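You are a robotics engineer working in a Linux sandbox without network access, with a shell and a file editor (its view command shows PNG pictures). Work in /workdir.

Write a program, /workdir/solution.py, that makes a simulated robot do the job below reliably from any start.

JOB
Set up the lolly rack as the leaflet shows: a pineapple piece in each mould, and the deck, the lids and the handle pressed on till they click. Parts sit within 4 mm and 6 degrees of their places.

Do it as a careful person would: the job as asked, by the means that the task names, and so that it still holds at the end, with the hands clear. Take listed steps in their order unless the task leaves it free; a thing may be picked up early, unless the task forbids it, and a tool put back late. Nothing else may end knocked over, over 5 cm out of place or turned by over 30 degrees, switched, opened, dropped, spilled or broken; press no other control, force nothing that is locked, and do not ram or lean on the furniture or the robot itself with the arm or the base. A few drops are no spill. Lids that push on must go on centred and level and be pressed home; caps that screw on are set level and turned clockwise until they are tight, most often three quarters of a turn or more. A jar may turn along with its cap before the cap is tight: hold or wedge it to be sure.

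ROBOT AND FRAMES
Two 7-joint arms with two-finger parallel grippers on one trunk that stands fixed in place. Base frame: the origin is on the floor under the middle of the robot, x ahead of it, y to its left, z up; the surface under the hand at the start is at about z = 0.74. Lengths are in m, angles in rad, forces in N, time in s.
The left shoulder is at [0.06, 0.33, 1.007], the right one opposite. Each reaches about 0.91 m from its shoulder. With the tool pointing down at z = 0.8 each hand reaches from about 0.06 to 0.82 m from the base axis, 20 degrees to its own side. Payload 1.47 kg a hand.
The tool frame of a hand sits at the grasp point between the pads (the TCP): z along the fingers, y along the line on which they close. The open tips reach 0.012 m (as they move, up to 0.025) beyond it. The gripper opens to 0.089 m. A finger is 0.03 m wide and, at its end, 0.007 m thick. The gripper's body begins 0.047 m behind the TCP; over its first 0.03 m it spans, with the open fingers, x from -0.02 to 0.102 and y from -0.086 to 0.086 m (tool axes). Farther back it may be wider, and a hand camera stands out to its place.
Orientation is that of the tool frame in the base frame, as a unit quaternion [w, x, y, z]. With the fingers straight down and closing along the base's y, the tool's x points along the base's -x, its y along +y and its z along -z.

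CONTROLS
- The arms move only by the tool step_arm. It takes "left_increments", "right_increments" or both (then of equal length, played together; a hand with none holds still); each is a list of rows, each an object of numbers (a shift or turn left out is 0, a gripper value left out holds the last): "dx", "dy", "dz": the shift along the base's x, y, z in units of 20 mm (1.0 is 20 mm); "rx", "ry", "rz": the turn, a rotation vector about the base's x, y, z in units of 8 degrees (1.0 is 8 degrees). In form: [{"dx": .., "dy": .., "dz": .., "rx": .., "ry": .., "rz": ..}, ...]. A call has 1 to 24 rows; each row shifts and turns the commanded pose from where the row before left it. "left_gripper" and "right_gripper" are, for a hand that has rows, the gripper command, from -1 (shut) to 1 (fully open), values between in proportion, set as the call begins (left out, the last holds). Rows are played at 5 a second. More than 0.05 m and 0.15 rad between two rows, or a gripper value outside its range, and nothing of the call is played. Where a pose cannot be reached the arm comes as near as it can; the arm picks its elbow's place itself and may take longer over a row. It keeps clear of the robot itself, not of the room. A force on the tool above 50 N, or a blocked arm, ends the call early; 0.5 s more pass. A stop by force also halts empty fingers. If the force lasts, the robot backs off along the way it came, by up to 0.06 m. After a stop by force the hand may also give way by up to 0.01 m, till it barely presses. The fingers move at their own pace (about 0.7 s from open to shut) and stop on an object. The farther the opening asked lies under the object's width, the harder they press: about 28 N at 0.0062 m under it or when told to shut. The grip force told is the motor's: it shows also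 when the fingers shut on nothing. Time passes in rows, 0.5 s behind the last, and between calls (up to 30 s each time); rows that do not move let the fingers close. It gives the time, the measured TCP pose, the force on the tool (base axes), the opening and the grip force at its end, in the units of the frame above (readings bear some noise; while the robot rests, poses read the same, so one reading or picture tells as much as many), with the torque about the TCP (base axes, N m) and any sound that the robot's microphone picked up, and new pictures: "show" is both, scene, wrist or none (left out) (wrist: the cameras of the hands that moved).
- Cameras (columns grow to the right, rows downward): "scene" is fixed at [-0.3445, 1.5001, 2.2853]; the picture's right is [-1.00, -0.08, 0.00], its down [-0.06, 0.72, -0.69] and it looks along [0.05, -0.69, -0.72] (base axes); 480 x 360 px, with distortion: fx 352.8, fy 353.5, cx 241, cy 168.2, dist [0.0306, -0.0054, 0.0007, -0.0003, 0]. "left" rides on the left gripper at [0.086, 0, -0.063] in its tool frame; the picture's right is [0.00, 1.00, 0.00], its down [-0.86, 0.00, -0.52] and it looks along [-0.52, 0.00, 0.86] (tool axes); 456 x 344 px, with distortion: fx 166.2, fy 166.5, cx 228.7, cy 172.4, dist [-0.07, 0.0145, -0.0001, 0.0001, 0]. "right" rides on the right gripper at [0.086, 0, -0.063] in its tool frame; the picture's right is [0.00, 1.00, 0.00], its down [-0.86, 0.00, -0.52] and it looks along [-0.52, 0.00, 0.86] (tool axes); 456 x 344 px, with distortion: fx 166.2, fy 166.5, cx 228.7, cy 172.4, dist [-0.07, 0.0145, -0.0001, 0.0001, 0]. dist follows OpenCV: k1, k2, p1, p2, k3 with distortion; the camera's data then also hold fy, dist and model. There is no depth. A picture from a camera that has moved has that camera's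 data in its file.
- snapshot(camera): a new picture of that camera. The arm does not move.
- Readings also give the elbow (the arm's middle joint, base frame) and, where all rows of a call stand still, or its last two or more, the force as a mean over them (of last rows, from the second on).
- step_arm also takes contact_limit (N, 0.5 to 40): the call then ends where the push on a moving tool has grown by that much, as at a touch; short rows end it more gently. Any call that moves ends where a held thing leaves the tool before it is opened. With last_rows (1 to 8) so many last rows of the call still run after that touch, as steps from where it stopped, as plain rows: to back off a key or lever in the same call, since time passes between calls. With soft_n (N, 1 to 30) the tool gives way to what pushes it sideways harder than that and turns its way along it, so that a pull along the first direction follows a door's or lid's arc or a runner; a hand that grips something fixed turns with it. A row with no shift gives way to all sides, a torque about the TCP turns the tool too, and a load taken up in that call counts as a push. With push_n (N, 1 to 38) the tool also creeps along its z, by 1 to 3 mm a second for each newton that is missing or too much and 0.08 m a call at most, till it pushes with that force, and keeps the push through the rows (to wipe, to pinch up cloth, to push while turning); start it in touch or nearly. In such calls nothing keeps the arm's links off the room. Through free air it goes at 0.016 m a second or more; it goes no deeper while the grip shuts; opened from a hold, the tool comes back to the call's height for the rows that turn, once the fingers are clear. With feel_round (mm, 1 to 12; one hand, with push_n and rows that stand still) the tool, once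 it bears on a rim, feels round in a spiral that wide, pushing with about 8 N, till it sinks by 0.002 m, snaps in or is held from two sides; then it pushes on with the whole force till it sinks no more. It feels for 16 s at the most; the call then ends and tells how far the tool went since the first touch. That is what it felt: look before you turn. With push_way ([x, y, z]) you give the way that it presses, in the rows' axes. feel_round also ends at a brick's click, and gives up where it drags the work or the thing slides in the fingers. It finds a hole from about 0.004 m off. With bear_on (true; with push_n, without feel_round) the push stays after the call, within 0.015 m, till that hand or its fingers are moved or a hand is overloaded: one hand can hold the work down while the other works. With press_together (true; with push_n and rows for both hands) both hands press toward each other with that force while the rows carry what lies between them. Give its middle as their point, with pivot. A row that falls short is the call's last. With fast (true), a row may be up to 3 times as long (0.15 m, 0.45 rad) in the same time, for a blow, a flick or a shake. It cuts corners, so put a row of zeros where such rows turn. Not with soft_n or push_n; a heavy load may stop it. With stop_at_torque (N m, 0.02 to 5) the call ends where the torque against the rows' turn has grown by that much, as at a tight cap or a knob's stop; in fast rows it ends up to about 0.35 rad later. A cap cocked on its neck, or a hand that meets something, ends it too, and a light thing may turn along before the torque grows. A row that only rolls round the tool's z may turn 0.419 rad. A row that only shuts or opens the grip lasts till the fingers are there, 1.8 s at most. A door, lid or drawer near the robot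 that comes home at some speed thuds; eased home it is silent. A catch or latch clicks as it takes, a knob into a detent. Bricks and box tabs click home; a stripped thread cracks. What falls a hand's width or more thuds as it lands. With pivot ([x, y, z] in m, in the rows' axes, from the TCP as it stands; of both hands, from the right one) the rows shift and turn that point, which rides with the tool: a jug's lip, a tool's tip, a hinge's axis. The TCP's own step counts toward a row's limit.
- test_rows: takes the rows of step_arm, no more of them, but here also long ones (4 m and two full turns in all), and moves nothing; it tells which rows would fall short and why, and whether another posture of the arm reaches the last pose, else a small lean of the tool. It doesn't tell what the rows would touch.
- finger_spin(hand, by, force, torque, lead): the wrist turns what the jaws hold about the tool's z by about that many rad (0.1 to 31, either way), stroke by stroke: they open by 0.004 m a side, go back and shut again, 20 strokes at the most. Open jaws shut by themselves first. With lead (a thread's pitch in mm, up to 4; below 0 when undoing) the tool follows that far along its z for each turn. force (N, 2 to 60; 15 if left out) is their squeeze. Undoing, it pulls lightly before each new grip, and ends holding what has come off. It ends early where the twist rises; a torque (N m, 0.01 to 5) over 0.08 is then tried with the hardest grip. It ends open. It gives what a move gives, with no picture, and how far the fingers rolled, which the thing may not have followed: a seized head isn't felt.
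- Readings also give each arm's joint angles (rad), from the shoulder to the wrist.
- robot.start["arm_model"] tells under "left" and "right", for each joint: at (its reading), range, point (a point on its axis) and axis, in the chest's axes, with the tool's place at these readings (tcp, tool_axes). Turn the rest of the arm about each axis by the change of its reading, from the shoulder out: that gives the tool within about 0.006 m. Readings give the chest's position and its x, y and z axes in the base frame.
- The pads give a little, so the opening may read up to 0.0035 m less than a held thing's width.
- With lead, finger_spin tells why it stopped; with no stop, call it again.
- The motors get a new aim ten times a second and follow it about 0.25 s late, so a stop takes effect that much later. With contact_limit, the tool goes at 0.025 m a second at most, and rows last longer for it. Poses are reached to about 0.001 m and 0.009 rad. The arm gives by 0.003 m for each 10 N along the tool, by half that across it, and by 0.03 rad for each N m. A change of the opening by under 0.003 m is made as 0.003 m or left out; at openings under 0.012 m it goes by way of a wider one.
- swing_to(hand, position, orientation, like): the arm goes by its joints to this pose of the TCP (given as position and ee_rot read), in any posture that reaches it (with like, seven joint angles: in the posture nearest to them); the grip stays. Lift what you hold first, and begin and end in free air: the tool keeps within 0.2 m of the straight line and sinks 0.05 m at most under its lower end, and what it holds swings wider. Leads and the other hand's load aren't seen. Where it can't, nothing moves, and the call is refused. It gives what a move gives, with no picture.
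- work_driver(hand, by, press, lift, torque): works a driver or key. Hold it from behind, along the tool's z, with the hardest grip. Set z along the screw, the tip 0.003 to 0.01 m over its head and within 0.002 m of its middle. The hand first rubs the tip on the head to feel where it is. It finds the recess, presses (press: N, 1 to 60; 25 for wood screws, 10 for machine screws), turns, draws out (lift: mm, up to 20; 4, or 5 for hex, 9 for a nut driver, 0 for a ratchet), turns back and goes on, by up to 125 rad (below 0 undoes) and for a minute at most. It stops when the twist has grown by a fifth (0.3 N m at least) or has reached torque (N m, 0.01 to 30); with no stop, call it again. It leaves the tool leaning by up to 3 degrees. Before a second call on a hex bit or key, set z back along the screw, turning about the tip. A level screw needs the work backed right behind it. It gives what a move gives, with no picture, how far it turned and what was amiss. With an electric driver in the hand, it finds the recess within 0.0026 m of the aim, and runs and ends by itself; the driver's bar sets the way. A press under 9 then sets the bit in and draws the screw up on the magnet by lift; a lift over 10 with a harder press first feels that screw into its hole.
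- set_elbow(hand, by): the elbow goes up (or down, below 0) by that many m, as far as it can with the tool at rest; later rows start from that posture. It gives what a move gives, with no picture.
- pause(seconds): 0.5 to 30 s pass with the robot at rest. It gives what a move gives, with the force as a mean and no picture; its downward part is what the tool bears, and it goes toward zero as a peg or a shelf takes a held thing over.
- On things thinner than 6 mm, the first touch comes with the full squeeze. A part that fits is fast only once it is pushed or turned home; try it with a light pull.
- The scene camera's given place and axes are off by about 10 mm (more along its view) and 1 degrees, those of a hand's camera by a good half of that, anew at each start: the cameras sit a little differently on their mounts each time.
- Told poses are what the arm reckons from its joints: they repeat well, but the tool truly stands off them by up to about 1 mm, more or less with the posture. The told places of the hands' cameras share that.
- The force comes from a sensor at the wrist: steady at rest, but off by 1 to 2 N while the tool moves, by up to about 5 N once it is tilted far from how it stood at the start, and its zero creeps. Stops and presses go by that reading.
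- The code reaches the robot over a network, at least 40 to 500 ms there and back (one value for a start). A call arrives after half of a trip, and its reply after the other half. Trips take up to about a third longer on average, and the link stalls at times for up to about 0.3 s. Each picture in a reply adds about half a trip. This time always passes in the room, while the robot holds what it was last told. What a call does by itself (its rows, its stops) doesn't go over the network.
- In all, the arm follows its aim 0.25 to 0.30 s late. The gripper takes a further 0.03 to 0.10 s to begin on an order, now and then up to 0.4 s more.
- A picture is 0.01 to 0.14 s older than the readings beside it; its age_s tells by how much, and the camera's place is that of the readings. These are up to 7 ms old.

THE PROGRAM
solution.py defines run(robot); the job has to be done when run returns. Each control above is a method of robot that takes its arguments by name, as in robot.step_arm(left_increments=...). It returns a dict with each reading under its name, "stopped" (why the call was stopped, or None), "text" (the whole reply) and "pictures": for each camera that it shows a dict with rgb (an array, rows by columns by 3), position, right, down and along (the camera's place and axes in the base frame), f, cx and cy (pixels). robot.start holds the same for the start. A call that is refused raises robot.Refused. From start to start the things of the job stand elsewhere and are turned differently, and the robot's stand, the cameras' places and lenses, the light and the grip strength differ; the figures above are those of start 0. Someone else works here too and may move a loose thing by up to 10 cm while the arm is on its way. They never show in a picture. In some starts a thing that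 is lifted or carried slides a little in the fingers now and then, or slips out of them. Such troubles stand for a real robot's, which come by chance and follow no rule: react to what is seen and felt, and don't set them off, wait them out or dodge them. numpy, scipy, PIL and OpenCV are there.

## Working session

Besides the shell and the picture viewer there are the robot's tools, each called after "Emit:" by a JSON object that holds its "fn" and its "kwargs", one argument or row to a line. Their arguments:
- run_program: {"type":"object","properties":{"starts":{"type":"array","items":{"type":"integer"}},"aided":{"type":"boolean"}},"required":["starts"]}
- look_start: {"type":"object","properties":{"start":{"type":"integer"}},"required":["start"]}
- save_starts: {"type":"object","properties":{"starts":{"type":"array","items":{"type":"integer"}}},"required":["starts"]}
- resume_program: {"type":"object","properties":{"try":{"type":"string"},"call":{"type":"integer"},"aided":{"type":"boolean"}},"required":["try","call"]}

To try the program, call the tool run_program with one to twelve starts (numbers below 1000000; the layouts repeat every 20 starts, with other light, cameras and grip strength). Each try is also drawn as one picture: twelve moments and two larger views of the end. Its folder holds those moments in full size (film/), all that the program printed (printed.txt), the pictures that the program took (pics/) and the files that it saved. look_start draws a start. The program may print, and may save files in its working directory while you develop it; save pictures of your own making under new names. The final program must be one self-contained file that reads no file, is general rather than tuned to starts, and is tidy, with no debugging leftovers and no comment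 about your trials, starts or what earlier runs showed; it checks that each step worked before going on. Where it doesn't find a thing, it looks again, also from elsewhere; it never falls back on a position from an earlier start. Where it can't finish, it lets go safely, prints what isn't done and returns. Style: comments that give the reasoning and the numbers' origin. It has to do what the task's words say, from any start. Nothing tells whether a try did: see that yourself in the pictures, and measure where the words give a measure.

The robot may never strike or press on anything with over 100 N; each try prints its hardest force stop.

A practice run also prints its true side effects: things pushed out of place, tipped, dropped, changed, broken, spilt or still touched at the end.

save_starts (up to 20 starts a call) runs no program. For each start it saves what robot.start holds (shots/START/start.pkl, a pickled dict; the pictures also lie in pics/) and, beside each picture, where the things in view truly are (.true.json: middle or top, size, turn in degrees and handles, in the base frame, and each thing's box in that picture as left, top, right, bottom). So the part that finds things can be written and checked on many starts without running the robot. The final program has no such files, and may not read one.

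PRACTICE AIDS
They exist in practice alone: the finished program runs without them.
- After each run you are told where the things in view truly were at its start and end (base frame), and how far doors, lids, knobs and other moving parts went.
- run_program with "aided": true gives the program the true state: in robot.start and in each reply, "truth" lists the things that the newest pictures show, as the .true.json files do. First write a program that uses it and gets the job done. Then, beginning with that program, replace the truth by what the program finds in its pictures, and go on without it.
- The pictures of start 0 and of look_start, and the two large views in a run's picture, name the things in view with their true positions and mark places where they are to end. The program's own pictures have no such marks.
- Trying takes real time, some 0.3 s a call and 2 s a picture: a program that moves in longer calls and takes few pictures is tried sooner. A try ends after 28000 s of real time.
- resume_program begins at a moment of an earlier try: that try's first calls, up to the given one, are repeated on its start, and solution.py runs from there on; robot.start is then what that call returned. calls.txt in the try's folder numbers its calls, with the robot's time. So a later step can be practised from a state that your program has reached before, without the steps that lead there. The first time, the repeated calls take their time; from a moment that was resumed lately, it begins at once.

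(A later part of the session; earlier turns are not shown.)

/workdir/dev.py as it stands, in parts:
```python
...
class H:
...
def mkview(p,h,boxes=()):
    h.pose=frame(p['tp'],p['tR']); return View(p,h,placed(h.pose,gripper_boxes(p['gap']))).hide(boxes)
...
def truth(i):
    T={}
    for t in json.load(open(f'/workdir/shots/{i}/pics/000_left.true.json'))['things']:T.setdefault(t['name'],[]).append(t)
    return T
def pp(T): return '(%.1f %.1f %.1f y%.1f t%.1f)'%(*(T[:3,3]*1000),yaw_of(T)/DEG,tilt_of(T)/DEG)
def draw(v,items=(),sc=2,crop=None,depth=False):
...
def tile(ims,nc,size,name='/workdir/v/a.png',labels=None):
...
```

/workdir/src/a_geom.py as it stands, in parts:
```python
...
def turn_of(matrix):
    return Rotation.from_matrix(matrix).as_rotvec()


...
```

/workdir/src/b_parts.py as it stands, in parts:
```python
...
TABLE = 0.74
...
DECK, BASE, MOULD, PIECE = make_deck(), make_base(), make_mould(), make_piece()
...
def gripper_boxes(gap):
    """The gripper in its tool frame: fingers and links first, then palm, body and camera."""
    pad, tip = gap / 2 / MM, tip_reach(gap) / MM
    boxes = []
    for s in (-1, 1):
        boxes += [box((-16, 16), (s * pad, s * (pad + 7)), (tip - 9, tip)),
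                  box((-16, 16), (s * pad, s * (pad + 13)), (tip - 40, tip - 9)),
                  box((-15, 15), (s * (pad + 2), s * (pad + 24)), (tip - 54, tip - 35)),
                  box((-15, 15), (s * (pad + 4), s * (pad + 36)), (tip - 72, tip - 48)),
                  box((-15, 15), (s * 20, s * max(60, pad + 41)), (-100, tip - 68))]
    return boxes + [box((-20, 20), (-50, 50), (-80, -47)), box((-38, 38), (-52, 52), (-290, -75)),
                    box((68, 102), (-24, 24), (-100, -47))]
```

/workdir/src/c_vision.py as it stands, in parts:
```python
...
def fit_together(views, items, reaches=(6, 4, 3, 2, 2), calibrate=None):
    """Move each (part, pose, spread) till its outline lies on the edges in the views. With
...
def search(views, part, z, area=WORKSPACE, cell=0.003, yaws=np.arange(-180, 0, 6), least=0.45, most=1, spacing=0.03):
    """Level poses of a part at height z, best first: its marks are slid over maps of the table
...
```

```bash
cd /workdir && cat src/c_vision.py dev.py t1.py explib.py
```

```text
# ------------------------------------------------------------------------------------------------
# Seeing
# ------------------------------------------------------------------------------------------------

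# Mixes of red, green and blue that are about 0 on grey and high on the part, to locate edges by.
CONTRAST = {'yellow': (.5, .5, -1), 'green': (-.5, 1, -.5), 'blue': (-.5, -.5, 1), 'red': (1, -1.3, .3),
            'wood': (1, 0, -1), 'rim': (0, 0, 1)}


def sample(image, pixels, outside=0):
    """Interpolated values of an image at any array of pixel positions."""
    flat = np.ascontiguousarray(pixels.reshape(-1, 2), np.float32)
    rows = np.resize(flat, (len(flat) // 1024 + 1, 1024, 2))
    values = cv2.remap(image, rows, None, cv2.INTER_LINEAR, borderValue=outside)
    return values.ravel()[:len(flat)].reshape(pixels.shape[:-1])


def ramp(value, low, high):
    return np.clip((value - low) / (high - low), 0, 1)


class View:
    """One picture of a hand's camera, with what the robot and the known things hide in it."""
    ray_tables = {}

    def __init__(self, picture, hand, robot_boxes):
        self.hand, self.tool, self.robot_boxes = hand, hand.pose, robot_boxes
        u, _, v = np.linalg.svd(np.c_[picture['right'], picture['down'], picture['along']])
        self.told = frame(picture['position'], u @ v)
        self.focal = np.array([picture['f'], picture.get('fy', picture['f'])])
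        self.centre = np.array([picture['cx'], picture['cy']]) - 0.5      # told from the pixels' corners
        self.dist = np.array(picture.get('dist', np.zeros(5)), float)
        rgb = np.asarray(picture['rgb'], np.float32)
        self.height, self.width = rgb.shape[:2]
        # The table is grey and fills most of the view, so its pixels tell the colour cast.
        few = rgb[::4, ::4].reshape(-1, 3)
        grey = few[(np.ptp(few, axis=1) < 0.2 * few.max(1)) & (few.min(1) > 70) & (few.max(1) < 235)]
        cast = np.median(grey / grey.mean(1, keepdims=True), axis=0) if len(grey) > 200 else 1
        self.rgb = (rgb / cast).astype(np.float32)
        self.maps, self.depth = {}, None

    @property
    def pose(self):
        return self.told @ self.hand.mount_fix

    def project(self, points, pose=None):
        pose = self.pose if pose is None else pose
        q = (points - pose[:3, 3]) @ pose[:3, :3]
        ahead = np.maximum(q[..., 2], 0.4 * np.hypot(q[..., 0], q[..., 1]) + 1e-6)
        x, y = q[..., 0] / ahead, q[..., 1] / ahead
        k1, k2, p1, p2, k3 = self.dist
        r2 = x * x + y * y
        radial = 1 + r2 * (k1 + r2 * (k2 + r2 * k3))
        return np.stack([x * radial + 2 * p1 * x * y + p2 * (r2 + 2 * x * x),
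                         y * radial + 2 * p2 * x * y + p1 * (r2 + 2 * y * y)], -1) * self.focal + self.centre

    def rays(self):
        key = (self.width, *self.focal, *self.centre, *self.dist)
        if key not in self.ray_tables:
            pixels = np.dstack(np.meshgrid(np.arange(self.width), np.arange(self.height))).astype(float)
            flat = cv2.undistortPoints(((pixels - self.centre) / self.focal).reshape(-1, 1, 2), np.eye(3), self.dist)
            self.ray_tables[key] = unit(np.c_[flat[:, 0], np.ones(len(flat))]).astype(np.float32)
        return self.ray_tables[key]

    def hide(self, boxes=()):
        """Note for each pixel how far off the first box is, the robot's own included."""
        rays, depth = self.rays(), np.full(self.width * self.height, 9, np.float32)
        for pose, half in self.robot_boxes + list(boxes):
            local = inv(pose) @ self.pose
            start, size = local[:3, 3], np.linalg.norm(half)
            if (np.abs(start) < half + 0.004).all():
                continue
            # Only rays that meet the ball around the box can meet the box.
            along = rays @ (-local[:3, :3].T @ start).astype(np.float32)
            some = np.flatnonzero(along > np.sqrt(start @ start - size ** 2) if start @ start > size ** 2 else along < 9)
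            slope = 1 / (local[:3, :3] @ rays[some].T + 1e-9)
            a, b = (-half - start)[:, None] * slope, (half - start)[:, None] * slope
            enter, leave = np.minimum(a, b).max(0), np.maximum(a, b).min(0)
            depth[some] = np.minimum(depth[some], np.where((enter < leave) & (enter > 0), enter, 9))
        self.depth = cv2.erode(depth.reshape(self.height, self.width), np.ones((5, 5), np.uint8))
        self.depth[:2] = self.depth[-2:] = self.depth[:, :2] = self.depth[:, -2:] = 0
        return self

    def sees(self, points, pixels=None, slack=0.004):
        pixels = self.project(points) if pixels is None else pixels
        return np.linalg.norm(points - self.pose[:3, 3], axis=-1) < sample(self.depth, np.round(pixels)) + slack

    def colour(self, name):
        """How surely each pixel has this colour, 0 to 1. Ratios make it independent of the light;
        the ramps lie midway between the parts' colours and those of table, trays and wood."""
        if name not in self.maps:
            r, g, b = cv2.split(cv2.GaussianBlur(self.rgb, (0, 0), 0.5))
            hue = (g - b) / np.maximum(r - b, 1)                # red 0.1, wood 0.55, yellow 0.8
            if name == 'green':
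                share = ramp((g - np.maximum(r, b)) / (g + 25), 0.07, 0.19)
            elif name == 'blue':
                share = ramp((b - np.maximum(r, 0.8 * g)) / (b + 25), 0.13, 0.25)
            elif name == 'yellow':
                share = ramp((np.minimum(r, g) - b) / (r + 25), 0.2, 0.34) * ramp(hue, 0.58, 0.66) * ramp(r - 0.8 * g, 0, 10)
            elif name == 'red':
                share = ramp((r - g) / (r + 25), 0.22, 0.38) * ramp(-hue, -0.42, -0.3)
            elif name == 'wood':
                share = ramp((r - b) / (r + 25), 0.1, 0.22) * ramp(hue, 0.3, 0.4) * ramp(-hue, -0.74, -0.66)
            else:
                pale = np.minimum(np.minimum(r, g), b)
                around = cv2.morphologyEx(pale, cv2.MORPH_OPEN, cv2.getStructuringElement(cv2.MORPH_ELLIPSE, (9, 9)))
                share = ramp((pale - around) / (pale + 25), 0.04, 0.14) * ramp(pale, 90, 130)
            self.maps[name] = share.astype(np.float32)
        return self.maps[name]

    def contrast(self, name):
        if (name, 'edge') not in self.maps:
            self.maps[name, 'edge'] = self.rgb @ np.array(CONTRAST[name], np.float32)
        return self.maps[name, 'edge']

    def silhouette(self, part, T, fine=1):
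        """The part's mask, `fine` times finer than the picture, and the pixel of its corner."""
        solids = [self.project(apply(T, solid)) for solid in part.solids]
        faces = [[self.project(apply(T, ring)) for ring in face] for face in part.faces]
        every = np.vstack(solids + [face[0] for face in faces])
        size = np.array([self.width, self.height])
        corner = np.clip(np.floor(every.min(0)) - 4, 0, size - 1).astype(int)
        span = np.clip(np.ceil(every.max(0)) + 5, 1, size).astype(int) - corner
        mask = np.zeros(np.maximum(span[::-1], 1) * fine, np.uint8)

        def sixteenths(pixels):
            return np.round((pixels - corner + 0.5) * fine * 16 - 8).astype(np.int32)
        for solid in solids:
            cv2.fillConvexPoly(mask, cv2.convexHull(sixteenths(solid)), 1, shift=4)
        for face in faces:
            cv2.fillPoly(mask, [sixteenths(ring) for ring in face], 1, shift=4)
        return mask, corner

    def outline(self, part, T):
        """Those edge points of the part that show as its outline: indices, pixels, outward normals."""
        points = apply(T, part.points)
        pixels = self.project(points)
        along = unit(self.project(points + 1e-4 * part.tangents @ T[:3, :3].T) - pixels)
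        normals = along[:, ::-1] * (1, -1)
        shown = self.sees(points, pixels)
        if part.solids and shown.any():
            mask, corner = self.silhouette(part, T, 4)

            def inside(step):
                return sample(mask, np.round((pixels + step * normals - corner + 0.5) * 4 - 0.5)).astype(int)
            outward = inside(-0.4) - inside(0.4)
            normals = normals * outward[:, None]
            shown &= (outward != 0) & (inside(2) == 0) & (inside(-1.2) == 1)
        return np.flatnonzero(shown), pixels[shown], normals[shown]

    def edges(self, part, T, reach):
        """Look across the expected outline for the real one. Gives the points' indices, the
        pixels found, the normals, and how many points should have shown."""
        index, pixels, normals = self.outline(part, T)
        steps = np.arange(-reach - 3, reach + 3.01, 0.5)
        across = pixels[:, None] + steps[:, None] * normals[:, None]
        profile, share = sample(self.contrast(part.colour), across), sample(self.colour(part.colour), across)
        if part.colour == 'rim':
            strength = profile[:, 5:-5] - (profile[:, :-10] + profile[:, 10:]) / 2
            likely = share[:, 5:-5] > 0.4
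        else:
            strength = profile[:, 3:-7] - profile[:, 7:-3]
            likely = (np.maximum(share[:, 1:-9], share[:, 3:-7]) > 0.5) & (share[:, 10:] < 0.5)
        steps = steps[5:-5]
        before, peak, after = strength[:, :-2], strength[:, 1:-1], strength[:, 2:]
        score = peak * np.exp(-0.5 * (steps[1:-1] / reach) ** 2)
        score *= likely[:, 1:-1] & (peak >= before) & (peak >= after) & (peak > 6)
        rows, best = np.arange(len(index)), score.argmax(1)
        a, b, c = before[rows, best], peak[rows, best], after[rows, best]
        offset = steps[1:-1][best] + 0.25 * (a - c) / np.minimum(a - 2 * b + c, -1e-3)
        found = score[rows, best] > 0
        return index[found], (pixels + offset[:, None] * normals)[found], normals[found], len(index)


def small_move(x):
    return frame(x[:3], turn(x[3:6]))


def spread(x, y, z, rx, ry, rz):
    """How far a pose may be off along (mm) and about (degrees) its own axes."""
    return np.array([x * MM, y * MM, z * MM, rx * DEG, ry * DEG, rz * DEG])


ANY = spread(20, 20, 20, 20, 20, 20)
RESTING = spread(20, 20, 1, 0.3, 0.3, 15)
MOUNT = spread(7, 7, 10, 0.7, 0.7, 0.7)       # as the robot's data sheet gives it


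class Fit:
    """A part's pose, the share of its expected outline that was found there, and the count."""

    def __init__(self, pose, support, count):
        self.pose, self.support, self.count = pose, support, count

    def good(self, support=0.6, count=20):
        return self.support >= support and self.count >= count


def fit_together(views, items, reaches=(6, 4, 3, 2, 2), calibrate=None):
    """Move each (part, pose, spread) till its outline lies on the edges in the views. With
    `calibrate`, the true mount of that hand's camera is found along with the poses."""
    sigma = np.concatenate([item[2] for item in items] + [MOUNT] * bool(calibrate))
    x = np.zeros(len(sigma))
    if calibrate:
        x[-6:] = np.r_[calibrate.mount_fix[:3, 3], turn_of(calibrate.mount_fix[:3, :3])]

    def pose(k):
        return items[k][1] @ small_move(x[6 * k:6 * k + 6])

    def misses(k, view, index, pixels, normals):
        points = apply(pose(k), items[k][0].points[index])
        return ((view.project(points) - pixels) * normals).sum(1)

    for reach in reaches:
        found = [(k, view, view.edges(items[k][0], pose(k), reach)) for k in range(len(items)) for view in views]
        tolerated = max(0.35, reach / 4)
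        for _ in range(3):
            normal, pull = np.diag(1 / sigma ** 2), -x / sigma ** 2
            for k, view, (index, pixels, normals, _) in found:
                if not len(index):
                    continue
                miss, points = misses(k, view, index, pixels, normals), items[k][0].points[index]
                world = apply(pose(k), points)
                # Change of each miss with a shift of its point along the base's axes.
                slope = np.stack([((view.project(world + 1e-5 * axis) - pixels) * normals).sum(1) - miss
                                  for axis in (X, Y, Z)], 1) / 1e-5
                jacobian = np.zeros((len(miss), len(x)))
                own = slope @ pose(k)[:3, :3]
                jacobian[:, 6 * k:6 * k + 6] = np.c_[slope @ items[k][1][:3, :3], np.cross(points, own)]
                if calibrate:
                    seen = slope @ view.pose[:3, :3]
                    jacobian[:, -6:] = -np.c_[seen, np.cross(apply(inv(view.pose), world), seen)]
                # Neighbouring edge points err alike, so each counts as if it were 1 px unsure.
                weight = 1 / (1 + (miss / tolerated) ** 2)
                normal += jacobian.T @ (jacobian * weight[:, None])
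                pull -= jacobian.T @ (miss * weight)
            x += np.linalg.solve(normal, pull)
            if calibrate:
                calibrate.mount_fix = small_move(x[-6:])
    hits, expected = np.zeros((2, len(items)))
    for k, view, (index, pixels, normals, shown) in found:
        hits[k] += (np.abs(misses(k, view, index, pixels, normals)) < 1).sum()
        expected[k] += shown
    return [Fit(pose(k), hits[k] / max(expected[k], 1), int(hits[k])) for k in range(len(items))]


def fit(views, part, T, unsure=RESTING, reaches=(6, 4, 3, 2, 2)):
    return fit_together(views, [(part, T, unsure)], reaches)[0]


WORKSPACE = ((0.15, 1.05), (-0.65, 0.9))


def search(views, part, z, area=WORKSPACE, cell=0.003, yaws=np.arange(-180, 0, 6), least=0.45, most=1, spacing=0.03):
    """Level poses of a part at height z, best first: its marks are slid over maps of the table
    that hold, for each colour and height, how well the views agree on that colour there."""
    margin = int(max(np.linalg.norm(np.vstack(m[2:]), axis=1).max() for m in part.marks) * MM / cell) + 2
    xs, ys = (np.arange(low - margin * cell, high + margin * cell, cell) for low, high in area)
    layers = []
    for colour, height, on, off in part.marks:
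        points = lattice(xs, ys, [z + height * MM])
        total, count = np.zeros((2, len(points)), np.float32)
        for view in views:
            pixels = view.project(points)
            seen = view.sees(points, pixels)
            total += seen * sample(view.colour(colour), pixels)
            count += seen
        layer = (total / np.maximum(count, 1)).reshape(len(xs), len(ys))
        if colour == 'rim':
            layer = cv2.dilate(layer, np.ones((3, 3), np.uint8))
        layers.append(cv2.GaussianBlur(layer, (0, 0), 0.7))
    shape = len(xs) - 2 * margin, len(ys) - 2 * margin
    best, best_yaw = np.full(shape, -1, np.float32), np.zeros(shape)
    counts = [sum(len(mark[k]) for mark in part.marks) for k in (2, 3)]
    for yaw in yaws * DEG:
        score = np.zeros(shape, np.float32)
        for layer, (_, _, on, off) in zip(layers, part.marks):
            for points, weight in ((on, 1 / counts[0]), (off, -1 / counts[1])):
                for i, j in np.round(points @ turn(Z * yaw)[:2, :2].T * MM / cell).astype(int) + margin:
                    score += np.float32(weight) * layer[i:i + shape[0], j:j + shape[1]]
        best_yaw[score > best] = yaw
        best = np.maximum(best, score)
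    poses = []
    while len(poses) < most and best.max() > least:
        i, j = np.unravel_index(best.argmax(), shape)
        poses.append(level(xs[i + margin], ys[j + margin], z, best_yaw[i, j]))
        cv2.circle(best, (int(j), int(i)), int(spacing / cell), -1, -1)
    return poses


def around(T, radius):
    return tuple((T[k, 3] - radius, T[k, 3] + radius) for k in (0, 1))
# offline loader of the solution's sources
import os; os.environ.setdefault('OMP_NUM_THREADS','1')
import glob,pickle,json,time
for _f in sorted(glob.glob('/workdir/src/[a-y]_*.py')): exec(compile(open(_f).read(),_f,'exec'))
np.set_printoptions(precision=1,suppress=True,linewidth=170)
class H:
    def __init__(s,c=None): s.mount_fix=np.eye(4) if c is None else small_move(np.array(c[:6])); s.pose=np.eye(4)
def mkview(p,h,boxes=()):
    h.pose=frame(p['tp'],p['tR']); return View(p,h,placed(h.pose,gripper_boxes(p['gap']))).hide(boxes)
def startviews(i,hands=None):
    d=pickle.load(open(f'/workdir/shots/{i}/start.pkl','rb'));o=[]
    for n in('left','right'):
        p=dict(d['pictures'][n]);q=d[n+'_ee_rot'];p.update(tp=d[n+'_position'],tR=Rotation.from_quat(q[1:]+q[:1]).as_matrix(),gap=OPEN);o.append(mkview(p,H()))
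    return o
def truth(i):
    T={}
    for t in json.load(open(f'/workdir/shots/{i}/pics/000_left.true.json'))['things']:T.setdefault(t['name'],[]).append(t)
    return T
def pp(T): return '(%.1f %.1f %.1f y%.1f t%.1f)'%(*(T[:3,3]*1000),yaw_of(T)/DEG,tilt_of(T)/DEG)
def draw(v,items=(),sc=2,crop=None,depth=False):
    im=cv2.resize(np.clip(v.rgb[:,:,::-1],0,255).astype('u1'),None,fx=sc,fy=sc,interpolation=cv2.INTER_CUBIC);al=[]
    if depth:
        m=cv2.resize((v.depth<depth).astype('u1'),None,fx=sc,fy=sc,interpolation=cv2.INTER_NEAREST);cv2.drawContours(im,cv2.findContours(m,cv2.RETR_LIST,cv2.CHAIN_APPROX_NONE)[0],-1,(0,255,255),1)
    for part,T in items:
        if len(part.points): uv=v.outline(part,T)[1]
        else: uv=v.project(apply(T@part.boxes[0][0],lattice(np.linspace(-1,1,20),[0],[-1,1])*part.boxes[0][1]))
        al.append(uv)
        for q in (uv+.5)*sc-.5: cv2.circle(im,(int(round(q[0])),int(round(q[1]))),1,(255,0,255),-1)
    if crop is not None and al and len(np.vstack(al)):
        uv=np.vstack(al);lo=np.maximum(uv.min(0)-crop,0)*sc;hi=(uv.max(0)+crop)*sc;im=im[int(lo[1]):int(hi[1]),int(lo[0]):int(hi[0])]
    return np.ascontiguousarray(im[::-1,::-1])
def tile(ims,nc,size,name='/workdir/v/a.png',labels=None):
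    t=[]
    for k,im in enumerate(ims):
        s=min(size[0]/im.shape[1],size[1]/im.shape[0],1); im=cv2.resize(im,None,fx=s,fy=s,interpolation=cv2.INTER_AREA)[:size[1],:size[0]]
        o=np.zeros((size[1],size[0],3),np.uint8);o[:im.shape[0],:im.shape[1]]=im;t.append(o)
        if labels is not None: cv2.putText(o,str(labels[k]),(3,16),0,.55,(0,0,255),2)
    while len(t)%nc:t.append(t[0]*0)
    cv2.imwrite(name,np.vstack([np.hstack(t[i:i+nc]) for i in range(0,len(t),nc)]))
from dev import *
ims=[]
for i in range(20):
    V=startviews(i);T=truth(i);t0=time.time();s='%2d'%i
    L=search(V,LEAFLET,TABLE,cell=.006,yaws=np.arange(-120,-59,4),least=.2)
    for v in V:v.hide(placed(L[0],LEAFLET.boxes) if L else [])
    d=search(V[:1],DECK,TABLE+.004,cell=.005);b=search(V[:1],BASE,TABLE,cell=.005);h=search(V[1:],HOLDER,TABLE,cell=.005,yaws=np.arange(-180,180,6),least=.3)
    for nm,r in(('rack deck',d),('lolly rack base',b)):
        s+=' %s'%(np.r_[(r[0][:2,3]-T[nm][0]['centre'][:2])*1000,yaw_of(r[0])/DEG-T[nm][0]['yaw']].round() if r else None)
    print(s,'leaf',pp(L[0]) if L else None,'holder',pp(h[0]) if h else None,'%.1fs'%(time.time()-t0))
    if i in(1,2,8,12,15,17): ims.append(draw(V[0],[(LEAFLET,L[0]),(DECK,d[0]),(BASE,b[0]),(HOLDER,h[0])],1.3,depth=.17))
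tile(ims,3,(593,447))
import numpy as np, pickle, cv2
from scipy.spatial.transform import Rotation as Rot
R0=np.diag([-1.,1,-1])
def rz(d): return Rot.from_euler('z',d,degrees=True).as_matrix()
def ry(d): return Rot.from_euler('y',d,degrees=True).as_matrix()
def rx(d): return Rot.from_euler('x',d,degrees=True).as_matrix()
def q2R(q): return Rot.from_quat([q[1],q[2],q[3],q[0]]).as_matrix()
def R2q(R):
    q=Rot.from_matrix(R).as_quat(); return [float(q[3]),float(q[0]),float(q[1]),float(q[2])]
class X:
    def __init__(s,robot):
        s.r=robot; s.last=robot.start; s.shots=[]
    def pose(s,h): return np.array(s.last[h+'_position']),q2R(s.last[h+'_ee_rot'])
    def rows(s,h,p,R,step=0.03,ang=0.13):
        p0,Ra=s.pose(h); d=np.array(p)-p0; w=Rot.from_matrix(R@Ra.T).as_rotvec()
        n=int(max(1,np.ceil(np.linalg.norm(d)/step),np.ceil(np.linalg.norm(w)/ang)))
        d=d/n/0.02; w=np.degrees(w)/n/8
        return [dict(dx=float(d[0]),dy=float(d[1]),dz=float(d[2]),rx=float(w[0]),ry=float(w[1]),rz=float(w[2])) for _ in range(n)]
    def go(s,h,p,R,step=0.03,grip=None,**k):
        rows=s.rows(h,p,R,step)
        if grip is not None: k[h+'_gripper']=grip
        while rows:
            s.last=s.r.step_arm(**{h+'_increments':rows[:24]},**k); rows=rows[24:]
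            if s.last['stopped']: print('stopped',s.last['stopped']); break
        p1,R1=s.pose(h)
        e=p1-p
        if np.linalg.norm(e)>0.002: print('err',h,np.round(p,3),np.round(e,4),np.degrees(Rot.from_matrix(R1@R.T).magnitude()).round(1))
        return s.last
    def grip(s,h,g):
        s.last=s.r.step_arm(**{h+'_increments':[{}],h+'_gripper':g}); return s.last
    def snap(s,h):
        r=s.r.snapshot(camera=h); p=dict(r['pictures'][h]); p['hand']=h
        if h!='scene':
            p['tp'],p['tR']=s.pose(h); p['gap']=s.last[h+'_finger_gap']
        if 'truth' in r: p['truth']=r['truth']
        s.shots.append(p); return r
    def look(s,h,tgt,dist,yaw=0,pitch=0):
        # camera axis passes through tgt at range dist
        R=rz(yaw)@ry(pitch)@R0
        al=R@np.array([-0.5167,0,0.8562]); c=np.array(tgt)-al*dist
        p=c-R@np.array([0.086,0,-0.063])
        s.go(h,p,R); return s.snap(h)
    def save(s): pickle.dump(s.shots,open('shots.pkl','wb'))
```

```bash
cd /workdir && ls start0/pics runs/* shots/0 shots/0/pics v && cat shots/0/pics/000_left.true.json | head -c 3500; cat runs/006_start0/printed.txt | head -50
```

```text
runs/002_start1:
pics

runs/003_start0:
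calls.txt
film
film.png
pics
printed.txt
shots.pkl
solution.py

runs/004_start0:
calls.txt
film
film.png
pics
printed.txt
shots.pkl
solution.py

runs/004_start2:
calls.txt
film
film.png
pics
printed.txt
shots.pkl
solution.py

runs/004_start8:
calls.txt
film
film.png
pics
printed.txt
shots.pkl
solution.py

runs/005_start0:
calls.txt
film
film.png
pics
printed.txt
shots.pkl
solution.py

runs/006_start0:
calls.txt
film
film.png
pics
printed.txt
solution.py

shots/0:
pics
start.pkl

shots/0/pics:
000_left.json
000_left.png
000_left.true.json
000_right.json
000_right.png
000_right.true.json
000_scene.json
000_scene.png
000_scene.true.json

start0/pics:
000_left.json
000_left.png
000_right.json
000_right.png
000_scene.json
000_scene.png

v:
a.png
b.png
c.png
d.png
e.png
l0.png
{"time_s": 0.0, "things": [{"name": "lolly rack base", "centre": [0.547, 0.223, 0.772], "size": [0.24, 0.13, 0.064], "yaw": -88.0, "tilt": 0, "foot_top_z": [0.74, 0.804], "box": [174, 145, 270, 195]}, {"name": "tall lolly mould", "centre": [0.637, 0.594, 0.786], "size": [0.054, 0.032, 0.085], "yaw": -90.0, "tilt": 0, "foot_top_z": [0.744, 0.829], "box": [333, 192, 365, 216]}, {"name": "pineapple piece", "centre": [0.367, 0.257, 0.752], "size": [0.024, 0.014, 0.016], "yaw": -89.0, "tilt": 0, "foot_top_z": [0.744, 0.76], "box": [232, 98, 243, 105]}, {"name": "tall lolly mould", "centre": [0.637, 0.512, 0.786], "size": [0.054, 0.032, 0.085], "yaw": -90.0, "tilt": 0, "foot_top_z": [0.744, 0.829], "box": [308, 191, 337, 216]}, {"name": "pineapple piece", "centre": [0.367, 0.195, 0.752], "size": [0.024, 0.014, 0.016], "yaw": 97.0, "tilt": 0, "foot_top_z": [0.744, 0.76], "box": [204, 98, 216, 105]}, {"name": "tall lolly mould", "centre": [0.696, 0.548, 0.782], "size": [0.054, 0.032, 0.085], "yaw": 56.0, "tilt":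 0, "foot_top_z": [0.74, 0.825], "box": [318, 202, 340, 231]}, {"name": "pineapple piece", "centre": [0.368, 0.14, 0.752], "size": [0.024, 0.014, 0.016], "yaw": -98.0, "tilt": 0, "foot_top_z": [0.744, 0.76], "box": [180, 98, 192, 106]}, {"name": "tall lolly mould", "centre": [0.577, 0.594, 0.786], "size": [0.054, 0.032, 0.085], "yaw": -90.0, "tilt": 0, "foot_top_z": [0.744, 0.829], "box": [339, 175, 374, 200]}, {"name": "pineapple piece", "centre": [0.409, 0.259, 0.752], "size": [0.024, 0.014, 0.016], "yaw": 98.0, "tilt": 0, "foot_top_z": [0.744, 0.76], "box": [232, 116, 243, 123]}, {"name": "tall lolly mould", "centre": [0.577, 0.512, 0.786], "size": [0.054, 0.032, 0.085], "yaw": -90.0, "tilt": 0, "foot_top_z": [0.744, 0.829], "box": [313, 175, 344, 199]}, {"name": "pineapple piece", "centre": [0.409, 0.195, 0.752], "size": [0.024, 0.014, 0.016], "yaw": -91.0, "tilt": 0, "foot_top_z": [0.744, 0.76], "box": [206, 116, 216, 123]}, {"name": "tall lolly mould", "centre": [0.577, 0.43, 0.786], "size": [0.054, 0.032, 0.085], "yaw": -90.0, "tilt": 0, "foot_top_z": [0.744, 0.829], "box": [285, 175, 314, 199]}, {"name": "pineapple piece", "centre": [0.41, 0.139, 0.752], "size": [0.024, 0.014, 0.016], "yaw": 86.0, "tilt": 0, "foot_top_z": [0.744, 0.76], "box": [183, 117, 194, 124]}, {"name": "rack deck", "centre": [0.479, 0.512, 0.754], "size": [0.24, 0.13, 0.021], "yaw": -90.0, "tilt": 0, "foot_top_z": [0.744, 0.765], "box": [282, 122, 380, 168]}, {"name": "stick lid", "centre": [0.57, -0.007, 0.792], "size": [0.058, 0.036, 0.089], "yaw": -85.0, "tilt": 0, "foot_top_z": [0.748, 0.837], "box": [127, 179, 150, 195]}, {"name": "stick lid", "centre": [0.537, -0.146, 0.763], "size": [0.058, 0.036, 0.089], "yaw": -152.0, "tilt": 96, "foot_top_z": [0.74, 0.786], "box": [84, 160, 108, 176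]}]}go [0.8 0.2 0.5] [ 0.08 -0.08  0.16] 3.3 [-0.1, 0.0, -0.1]
zero [ 0.6 -0.1  0.4] [ 0.08 -0.08  0.  ] 4.3 [-0.2, -0.1, -0.3]
zero [ 0.7 -0.1  0.4] [ 0.08 -0.08  0.  ] 5.4 [-0.1, -0.1, -0.2]
pause [ 0.7 -0.1  0.4] [ 0.08 -0.08  0.  ] 7.1 [-0.1, 0.0, -0.2]
again [-0.6 -0.3  0.7] [ 0.08 -0.24  0.  ] 8.2 [-0.2, -0.1, -0.2]
again [ 0.  -0.1 -0.6] [0.08 0.41 0.  ] 9.2 [0.2, -0.2, 0.1]
again [0.3 0.2 0.5] [-0.41 -0.24  0.  ] 10.2 [0.1, 0.0, -0.2]
+.5 [0.2 0.2 0.3] [-0.32 -0.16  0.  ] 11.6 [0.0, -0.2, -0.3]
+.5 [1.2 0.2 0.2] [-0.32 -0.16  0.  ] 13.0 [0.0, 0.1, -0.3]
+.5 [1.2 0.2 0.2] [-0.32 -0.16  0.  ] 14.5 [0.0, 0.0, -0.2]
+.2deg [1.2 0.2 0.2] [-0.32 -0.16  0.  ] 15.9 [0.1, 0.0, -0.1]
+.2deg [1.2 0.2 0.2] [-0.32 -0.16  0.  ] 17.4 [0.0, -0.1, -0.1]
go [ 0.4  1.1 -0.2] [0.42 0.21 0.59] 20.0 [-0.5, -0.1, 0.1]
zero [-0.1  0.6  0.1] [0.34 0.13 0.51] 21.0 [-0.5, -0.2, 0.0]
zero [-0.1  0.6  0.1] [0.34 0.13 0.51] 22.0 [-0.3, -0.2, 0.0]
pause [-0.1  0.6  0.1] [0.34 0.13 0.51] 23.8 [-0.4, 0.0, -0.1]
again [ 0.  -0.3  0. ] [-0.15  0.18  0.02] 24.8 [-0.3, -0.2, -0.2]
again [-0.2 -0.2  0.1] [-0.12 -0.4   0.02] 25.8 [-0.4, -0.5, -0.3]
again [0.9 0.6 0. ] [-0.15  0.18  0.02] 26.8 [-0.3, 0.0, -0.1]
+.5 [0.8 0.6 0. ] [-0.15  0.18  0.02] 28.3 [-0.4, -0.2, -0.1]
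+.5 [ 1.7  0.4 -0.1] [-0.15  0.18  0.02] 29.7 [-0.4, -0.2, -0.2]
+.5 [ 1.7  0.4 -0.1] [-0.15  0.18  0.02] 31.1 [-0.4, -0.1, -0.1]
+.2deg [ 1.7  0.4 -0.1] [-0.15  0.18  0.02] 32.5 [-0.4, -0.1, -0.2]
+.2deg [ 1.7  0.4 -0.1] [-0.15  0.18  0.02] 34.0 [-0.3, -0.1, 0.0]
swing [-0.3  0.6 -0.4] [-0.11 -0.02 -0.08] 36.9 [-0.3, -0.4, -0.1]
[-0.798, -0.41, 0.759, 2.231, 0.297, 1.229, 0.166]
settle rows [ 0.  -0.8  0.2] [ 0.25 -0.07  0.15] 38.7 [-0.5, -0.2, -0.1]
zero [ 0.1 -0.8  0.2] [ 0.25 -0.07  0.15] 39.8 [-0.3, -0.1, -0.2]
{'stopped': None, 'text': 'every row is in reach', 'every row is in reach': '', 'pictures': {}}
```

View /workdir/start0/pics/000_scene.png

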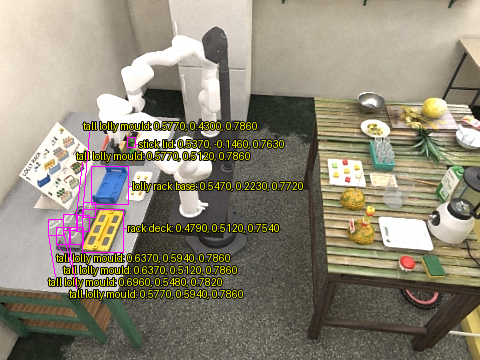

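View /workdir/start0/pics/000_left.png

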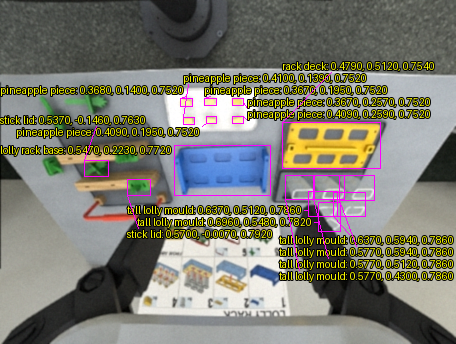

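```bash
cd /workdir && cat mont.py && python mont.py runs/003_start0/shots.pkl 1.5 3 1 4 7 9 11 13 2>&1 | tail -3; python - <<'E'
import pickle
d=pickle.load(open('/workdir/shots/0/start.pkl','rb'))
print(d.keys()); print(d['arm_model']); print(d['text'][:1500])
E
```

```text
import sys,pickle,cv2,numpy as np
sh=pickle.load(open(sys.argv[1],'rb')); sc=float(sys.argv[2]); nc=int(sys.argv[3]); ids=[int(a) for a in sys.argv[4:]] or range(len(sh))
t=[]
for i in ids:
    im=sh[i]['rgb'][::-1,::-1,::-1]
    if im.shape[0]!=344: im=cv2.resize(im[::-1,::-1],(456,344))
    im=cv2.resize(im,None,fx=sc,fy=sc,interpolation=cv2.INTER_CUBIC); cv2.putText(im,str(i),(5,25),0,1,(0,0,255),2); t.append(im)
while len(t)%nc: t.append(t[0]*0)
cv2.imwrite('v/a.png',np.vstack([np.hstack(t[i:i+nc]) for i in range(0,len(t),nc)]))
dict_keys(['stopped', 'text', 'clock', 'left_position', 'left_ee_rot', 'left_force', 'left_ft_torque', 'left_finger_gap', 'left_grip_force', 'left_joint angles', 'left_elbow', 'right_position', 'right_ee_rot', 'right_force', 'right_ft_torque', 'right_finger_gap', 'right_grip_force', 'right_joint angles', 'right_elbow', 'chest position', 'chest axes', 'pictures', 'arm_model'])
{'left': {'at': [1.04877, -0.55414, -0.57037, 2.08043, -0.28868, 1.54217, -2.58396], 'range': [[-3.05433, 3.05433], [-2.02458, 2.05949], [-3.05433, 3.05433], [-0.05236, 3.15905], [-3.05433, 3.05433], [-1.65806, 3.10669], [-3.05433, 3.05433]], 'point': [[0.06, 0.33, 0.0], [0.06, 0.33, 0.0], [-0.0169, 0.4637, 0.2492], [0.0264, 0.4452, 0.2724], [0.3303, 0.2816, 0.337], [0.3303, 0.2816, 0.337], [0.3949, 0.2413, 0.24]], 'axis': [[0.0, 0.0, -1.0], [0.8668, 0.4986, 0.0], [0.2624, -0.4562, -0.8503], [0.5007, 0.8176, -0.2841], [-0.8481, 0.5292, 0.0282], [0.5294, 0.8484, 0.0004], [-0.0006, -0.0001, 1.0]], 'slides':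 [False, False, False, False, False, False, False], 'tcp': [0.395, 0.2413, 0.0903], 'tool_axes': [[-1.0, 0.0002, -0.0006], [0.0002, 1.0, 0.0001], [0.0006, 0.0001, -1.0]]}, 'right': {'at': [0.63931, -0.14626, 0.07016, 1.90066, 0.01065, 1.38632, -2.43491], 'range': [[-3.05433, 3.05433], [-2.02458, 2.05949], [-3.05433, 3.05433], [-0.05236, 3.15905], [-3.05433, 3.05433], [-1.65806, 3.10669], [-3.05433, 3.05433]], 'point': [[0.06, -0.33, 0.0], [0.06, -0.33, 0.0], [0.0257, -0.3555, 0.2899], [0.0651, -0.3216, 0.2975], [0.3314, -0.0931, 0.311], [0.3314, -0.0931, 0.311], [0.3892, -0.0437, 0.2141]], 'axis': [[0.0, 0.0, 1.0], [-0.5966, 0.8025, 0.0], [-0.117, -0.087, 0.9893], [-0.6509, 0.7591, -0.0102], [0.7476, 0.6385, -0.1829], [-0.6494, 0.7604, 0.0002], [0.0002, 0.0005, -1.0]], 'slides': [False, False, False, False, False, False, False], 'tcp': [0.3893, -0.0436, 0.0643], 'tool_axes': [[-1.0, -0.0001, -0.0002], [-0.0001, 1.0, 0.0005], [0.0002, 0.0005, -1.0]]}}
clock: 0.0
left_position: [0.3949, 0.2413, 1.0971]
left_ee_rot: [0.0, 0.0, 1.0, 0.0]
left_force: [0.0, 0.0, 0.0]
left_ft_torque: [0.0, 0.0, 0.0]
left_finger_gap: 0.0888
left_grip_force: 0.1
left_joint angles: [1.049, -0.555, -0.571, 2.08, -0.288, 1.543, -2.583]
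left_elbow: [0.026, 0.445, 1.279]
right_position: [0.3892, -0.0436, 1.0713]
right_ee_rot: [0.0, 0.0, 1.0, 0.0]
right_force: [0.0, 0.0, 0.0]
right_ft_torque: [0.0, 0.0, 0.0]
right_finger_gap: 0.0888
right_grip_force: 0.0
right_joint angles: [0.639, -0.147, 0.07, 1.901, 0.01, 1.386, -2.435]
right_elbow: [0.0648, -0.3219, 1.3049]
chest position: [-0.0001, -0.0002, 1.0071]
chest axes: [[1.0, 0.0, 0.0], [0.0, 1.0, 0.0], [0.0, 0.0, 1.0]]
```

View /workdir/v/a.png

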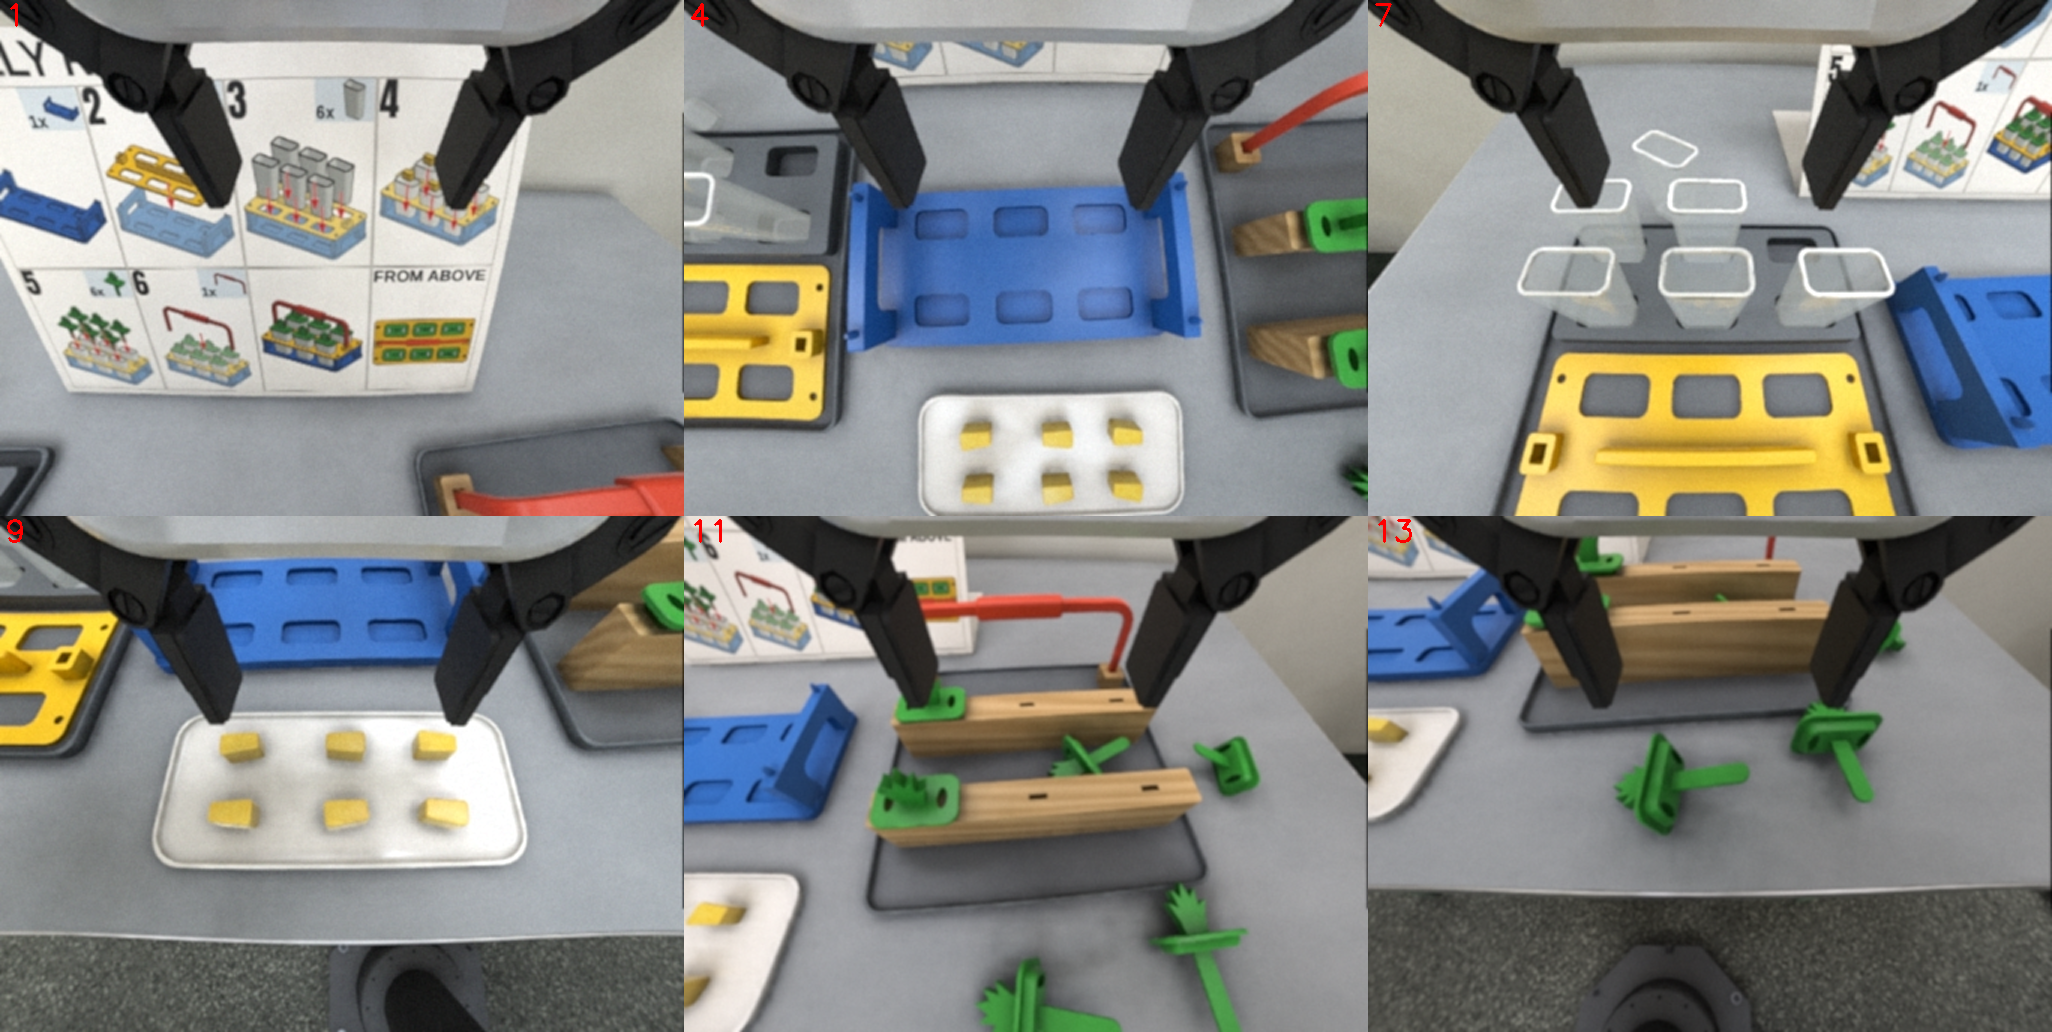

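```bash
cd /workdir && python - <<'E'
import re
s=open('src/b_parts.py').read()
s=s.replace("box((-20, 20), (-50, 50), (-80, -47)), box((-38, 38), (-52, 52), (-290, -75))","box((-20, 24), (-52, 52), (-80, -47)), box((-38, 38), (-52, 52), (-290, -72))")
open('src/b_parts.py','w').write(s)
E
cat > t2.py <<'E'
from dev import *
cal=pickle.load(open('cal004.pkl','rb'))
ims=[]
for st in (0,2,8):
    sh=pickle.load(open(f'runs/004_start{st}/shots.pkl','rb'));T=truth(st)
    print('ref',np.r_[np.array(cal[st][:3])*1000,np.array(cal[st][3:6])/DEG])
    for ids in (range(10),(0,2,4,6,8),(1,3,5,7)):
        h=H();t0=time.time();V=[mkview(sh[i],h) for i in ids];t1=time.time()
        d=search(V[:1],DECK,TABLE+.004,cell=.005)[0]
        f=fit_together(V,[(DECK,d,RESTING)],reaches=(14,10,6,4,3,2,2),calibrate=h)[0]
        print(st,len(V),np.r_[h.mount_fix[:3,3]*1000,turn_of(h.mount_fix[:3,:3])/DEG],pp(f.pose),'%.2f %d'%(f.support,f.count),T['rack deck'][0]['centre'],T['rack deck'][0]['yaw'],'%.2f %.2f'%(t1-t0,time.time()-t1))
    ims+=[draw(v,[(DECK,f.pose)],1.3,depth=.17) for v in V[:2]]
tile(ims,3,(593,447))
E
python t2.py; cat e2.py
```

```text
ref [-0.6  3.7  0.9  0.2 -0.3 -0.4]
0 10 [-0.6  3.6  1.2  0.2 -0.4 -0. ] (478.9 511.5 745.0 y-90.3 t0.1) 0.99 2423 [0.479, 0.512, 0.754] -90.0 0.15 0.23
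0 5 [-1.2  3.8  1.2  0.3 -0.2 -0.3] (478.9 511.5 744.9 y-90.0 t0.1) 0.97 1151 [0.479, 0.512, 0.754] -90.0 0.06 0.12
0 4 [-0.2  3.4  1.9  0.2 -0.5  0.1] (478.9 511.6 744.4 y-90.4 t0.1) 1.00 956 [0.479, 0.512, 0.754] -90.0 0.04 0.10
ref [ 1.7  0.9 10.9  0.4  0.3  0.4]
2 10 [ 1.8  0.6 10.5  0.3  0.3  0.4] (535.0 432.1 745.5 y-91.8 t0.1) 0.98 2365 [0.535, 0.432, 0.754] -92.0 0.09 0.23
2 5 [ 1.9  0.6 10.9  0.4  0.3  0.2] (535.0 432.1 744.9 y-91.6 t0.1) 0.97 1141 [0.535, 0.432, 0.754] -92.0 0.05 0.12
2 4 [ 2.   0.9 10.3  0.4  0.3  0.5] (535.0 432.1 745.5 y-91.9 t0.1) 1.00 935 [0.535, 0.432, 0.754] -92.0 0.04 0.10
ref [  6.2  -1.1 -14.5   0.1   0.3  -0.3]
8 10 [  6.4  -2.  -13.9  -0.    0.3   0. ] (434.9 442.9 745.5 y-90.4 t0.1) 0.99 2472 [0.435, 0.442, 0.754] -90.0 0.09 0.23
8 5 [  6.5  -1.7 -13.7   0.    0.3  -0.1] (434.8 442.9 745.3 y-90.3 t0.0) 0.98 1197 [0.435, 0.442, 0.754] -90.0 0.05 0.13
8 4 [  6.   -2.6 -12.9  -0.1   0.3  -0.1] (435.1 443.0 744.4 y-90.3 t0.1) 1.00 971 [0.435, 0.442, 0.754] -90.0 0.04 0.11
def run(robot):
    x=X(robot)
    T={}
    for t in robot.start['truth']: T.setdefault(t['name'],[]).append(t)
    d=np.array(T['rack deck'][0]['centre']); b=np.array(T['lolly rack base'][0]['centre'])
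    x.go('right',[0.35,-0.35,1.05],R0)
    x.go('left',[0.42,0.3,1.05],rz(30)@R0)
    for tgt in (d,b):
        for yaw,pitch,dist in [(30,25,.25),(60,0,.25),(90,25,.2),(90,0,.2),(135,15,.25),(180,20,.22),(180,-10,.3),(225,10,.24),(270,10,.24),(135,30,.3)]:
            x.look('left',tgt+[0,0,0.015],dist,yaw,pitch)
            print(x.last['left_joint angles'])
        x.go('left',[0.42,0.3,1.05],rz(30)@R0)
    for g in [0.5,0,-0.25,-0.5,-0.75,-0.9,-1,-0.5,0,1]:
        r=x.grip('left',g); print(g,r['left_finger_gap'],r['left_grip_force'],r['clock'])
        if g in (0,-0.5,-1): x.snap('left')
    print(robot.test_rows(left_increments=[dict(dx=10.),dict(dx=10.),dict(dx=5.)]))
    x.save()
```

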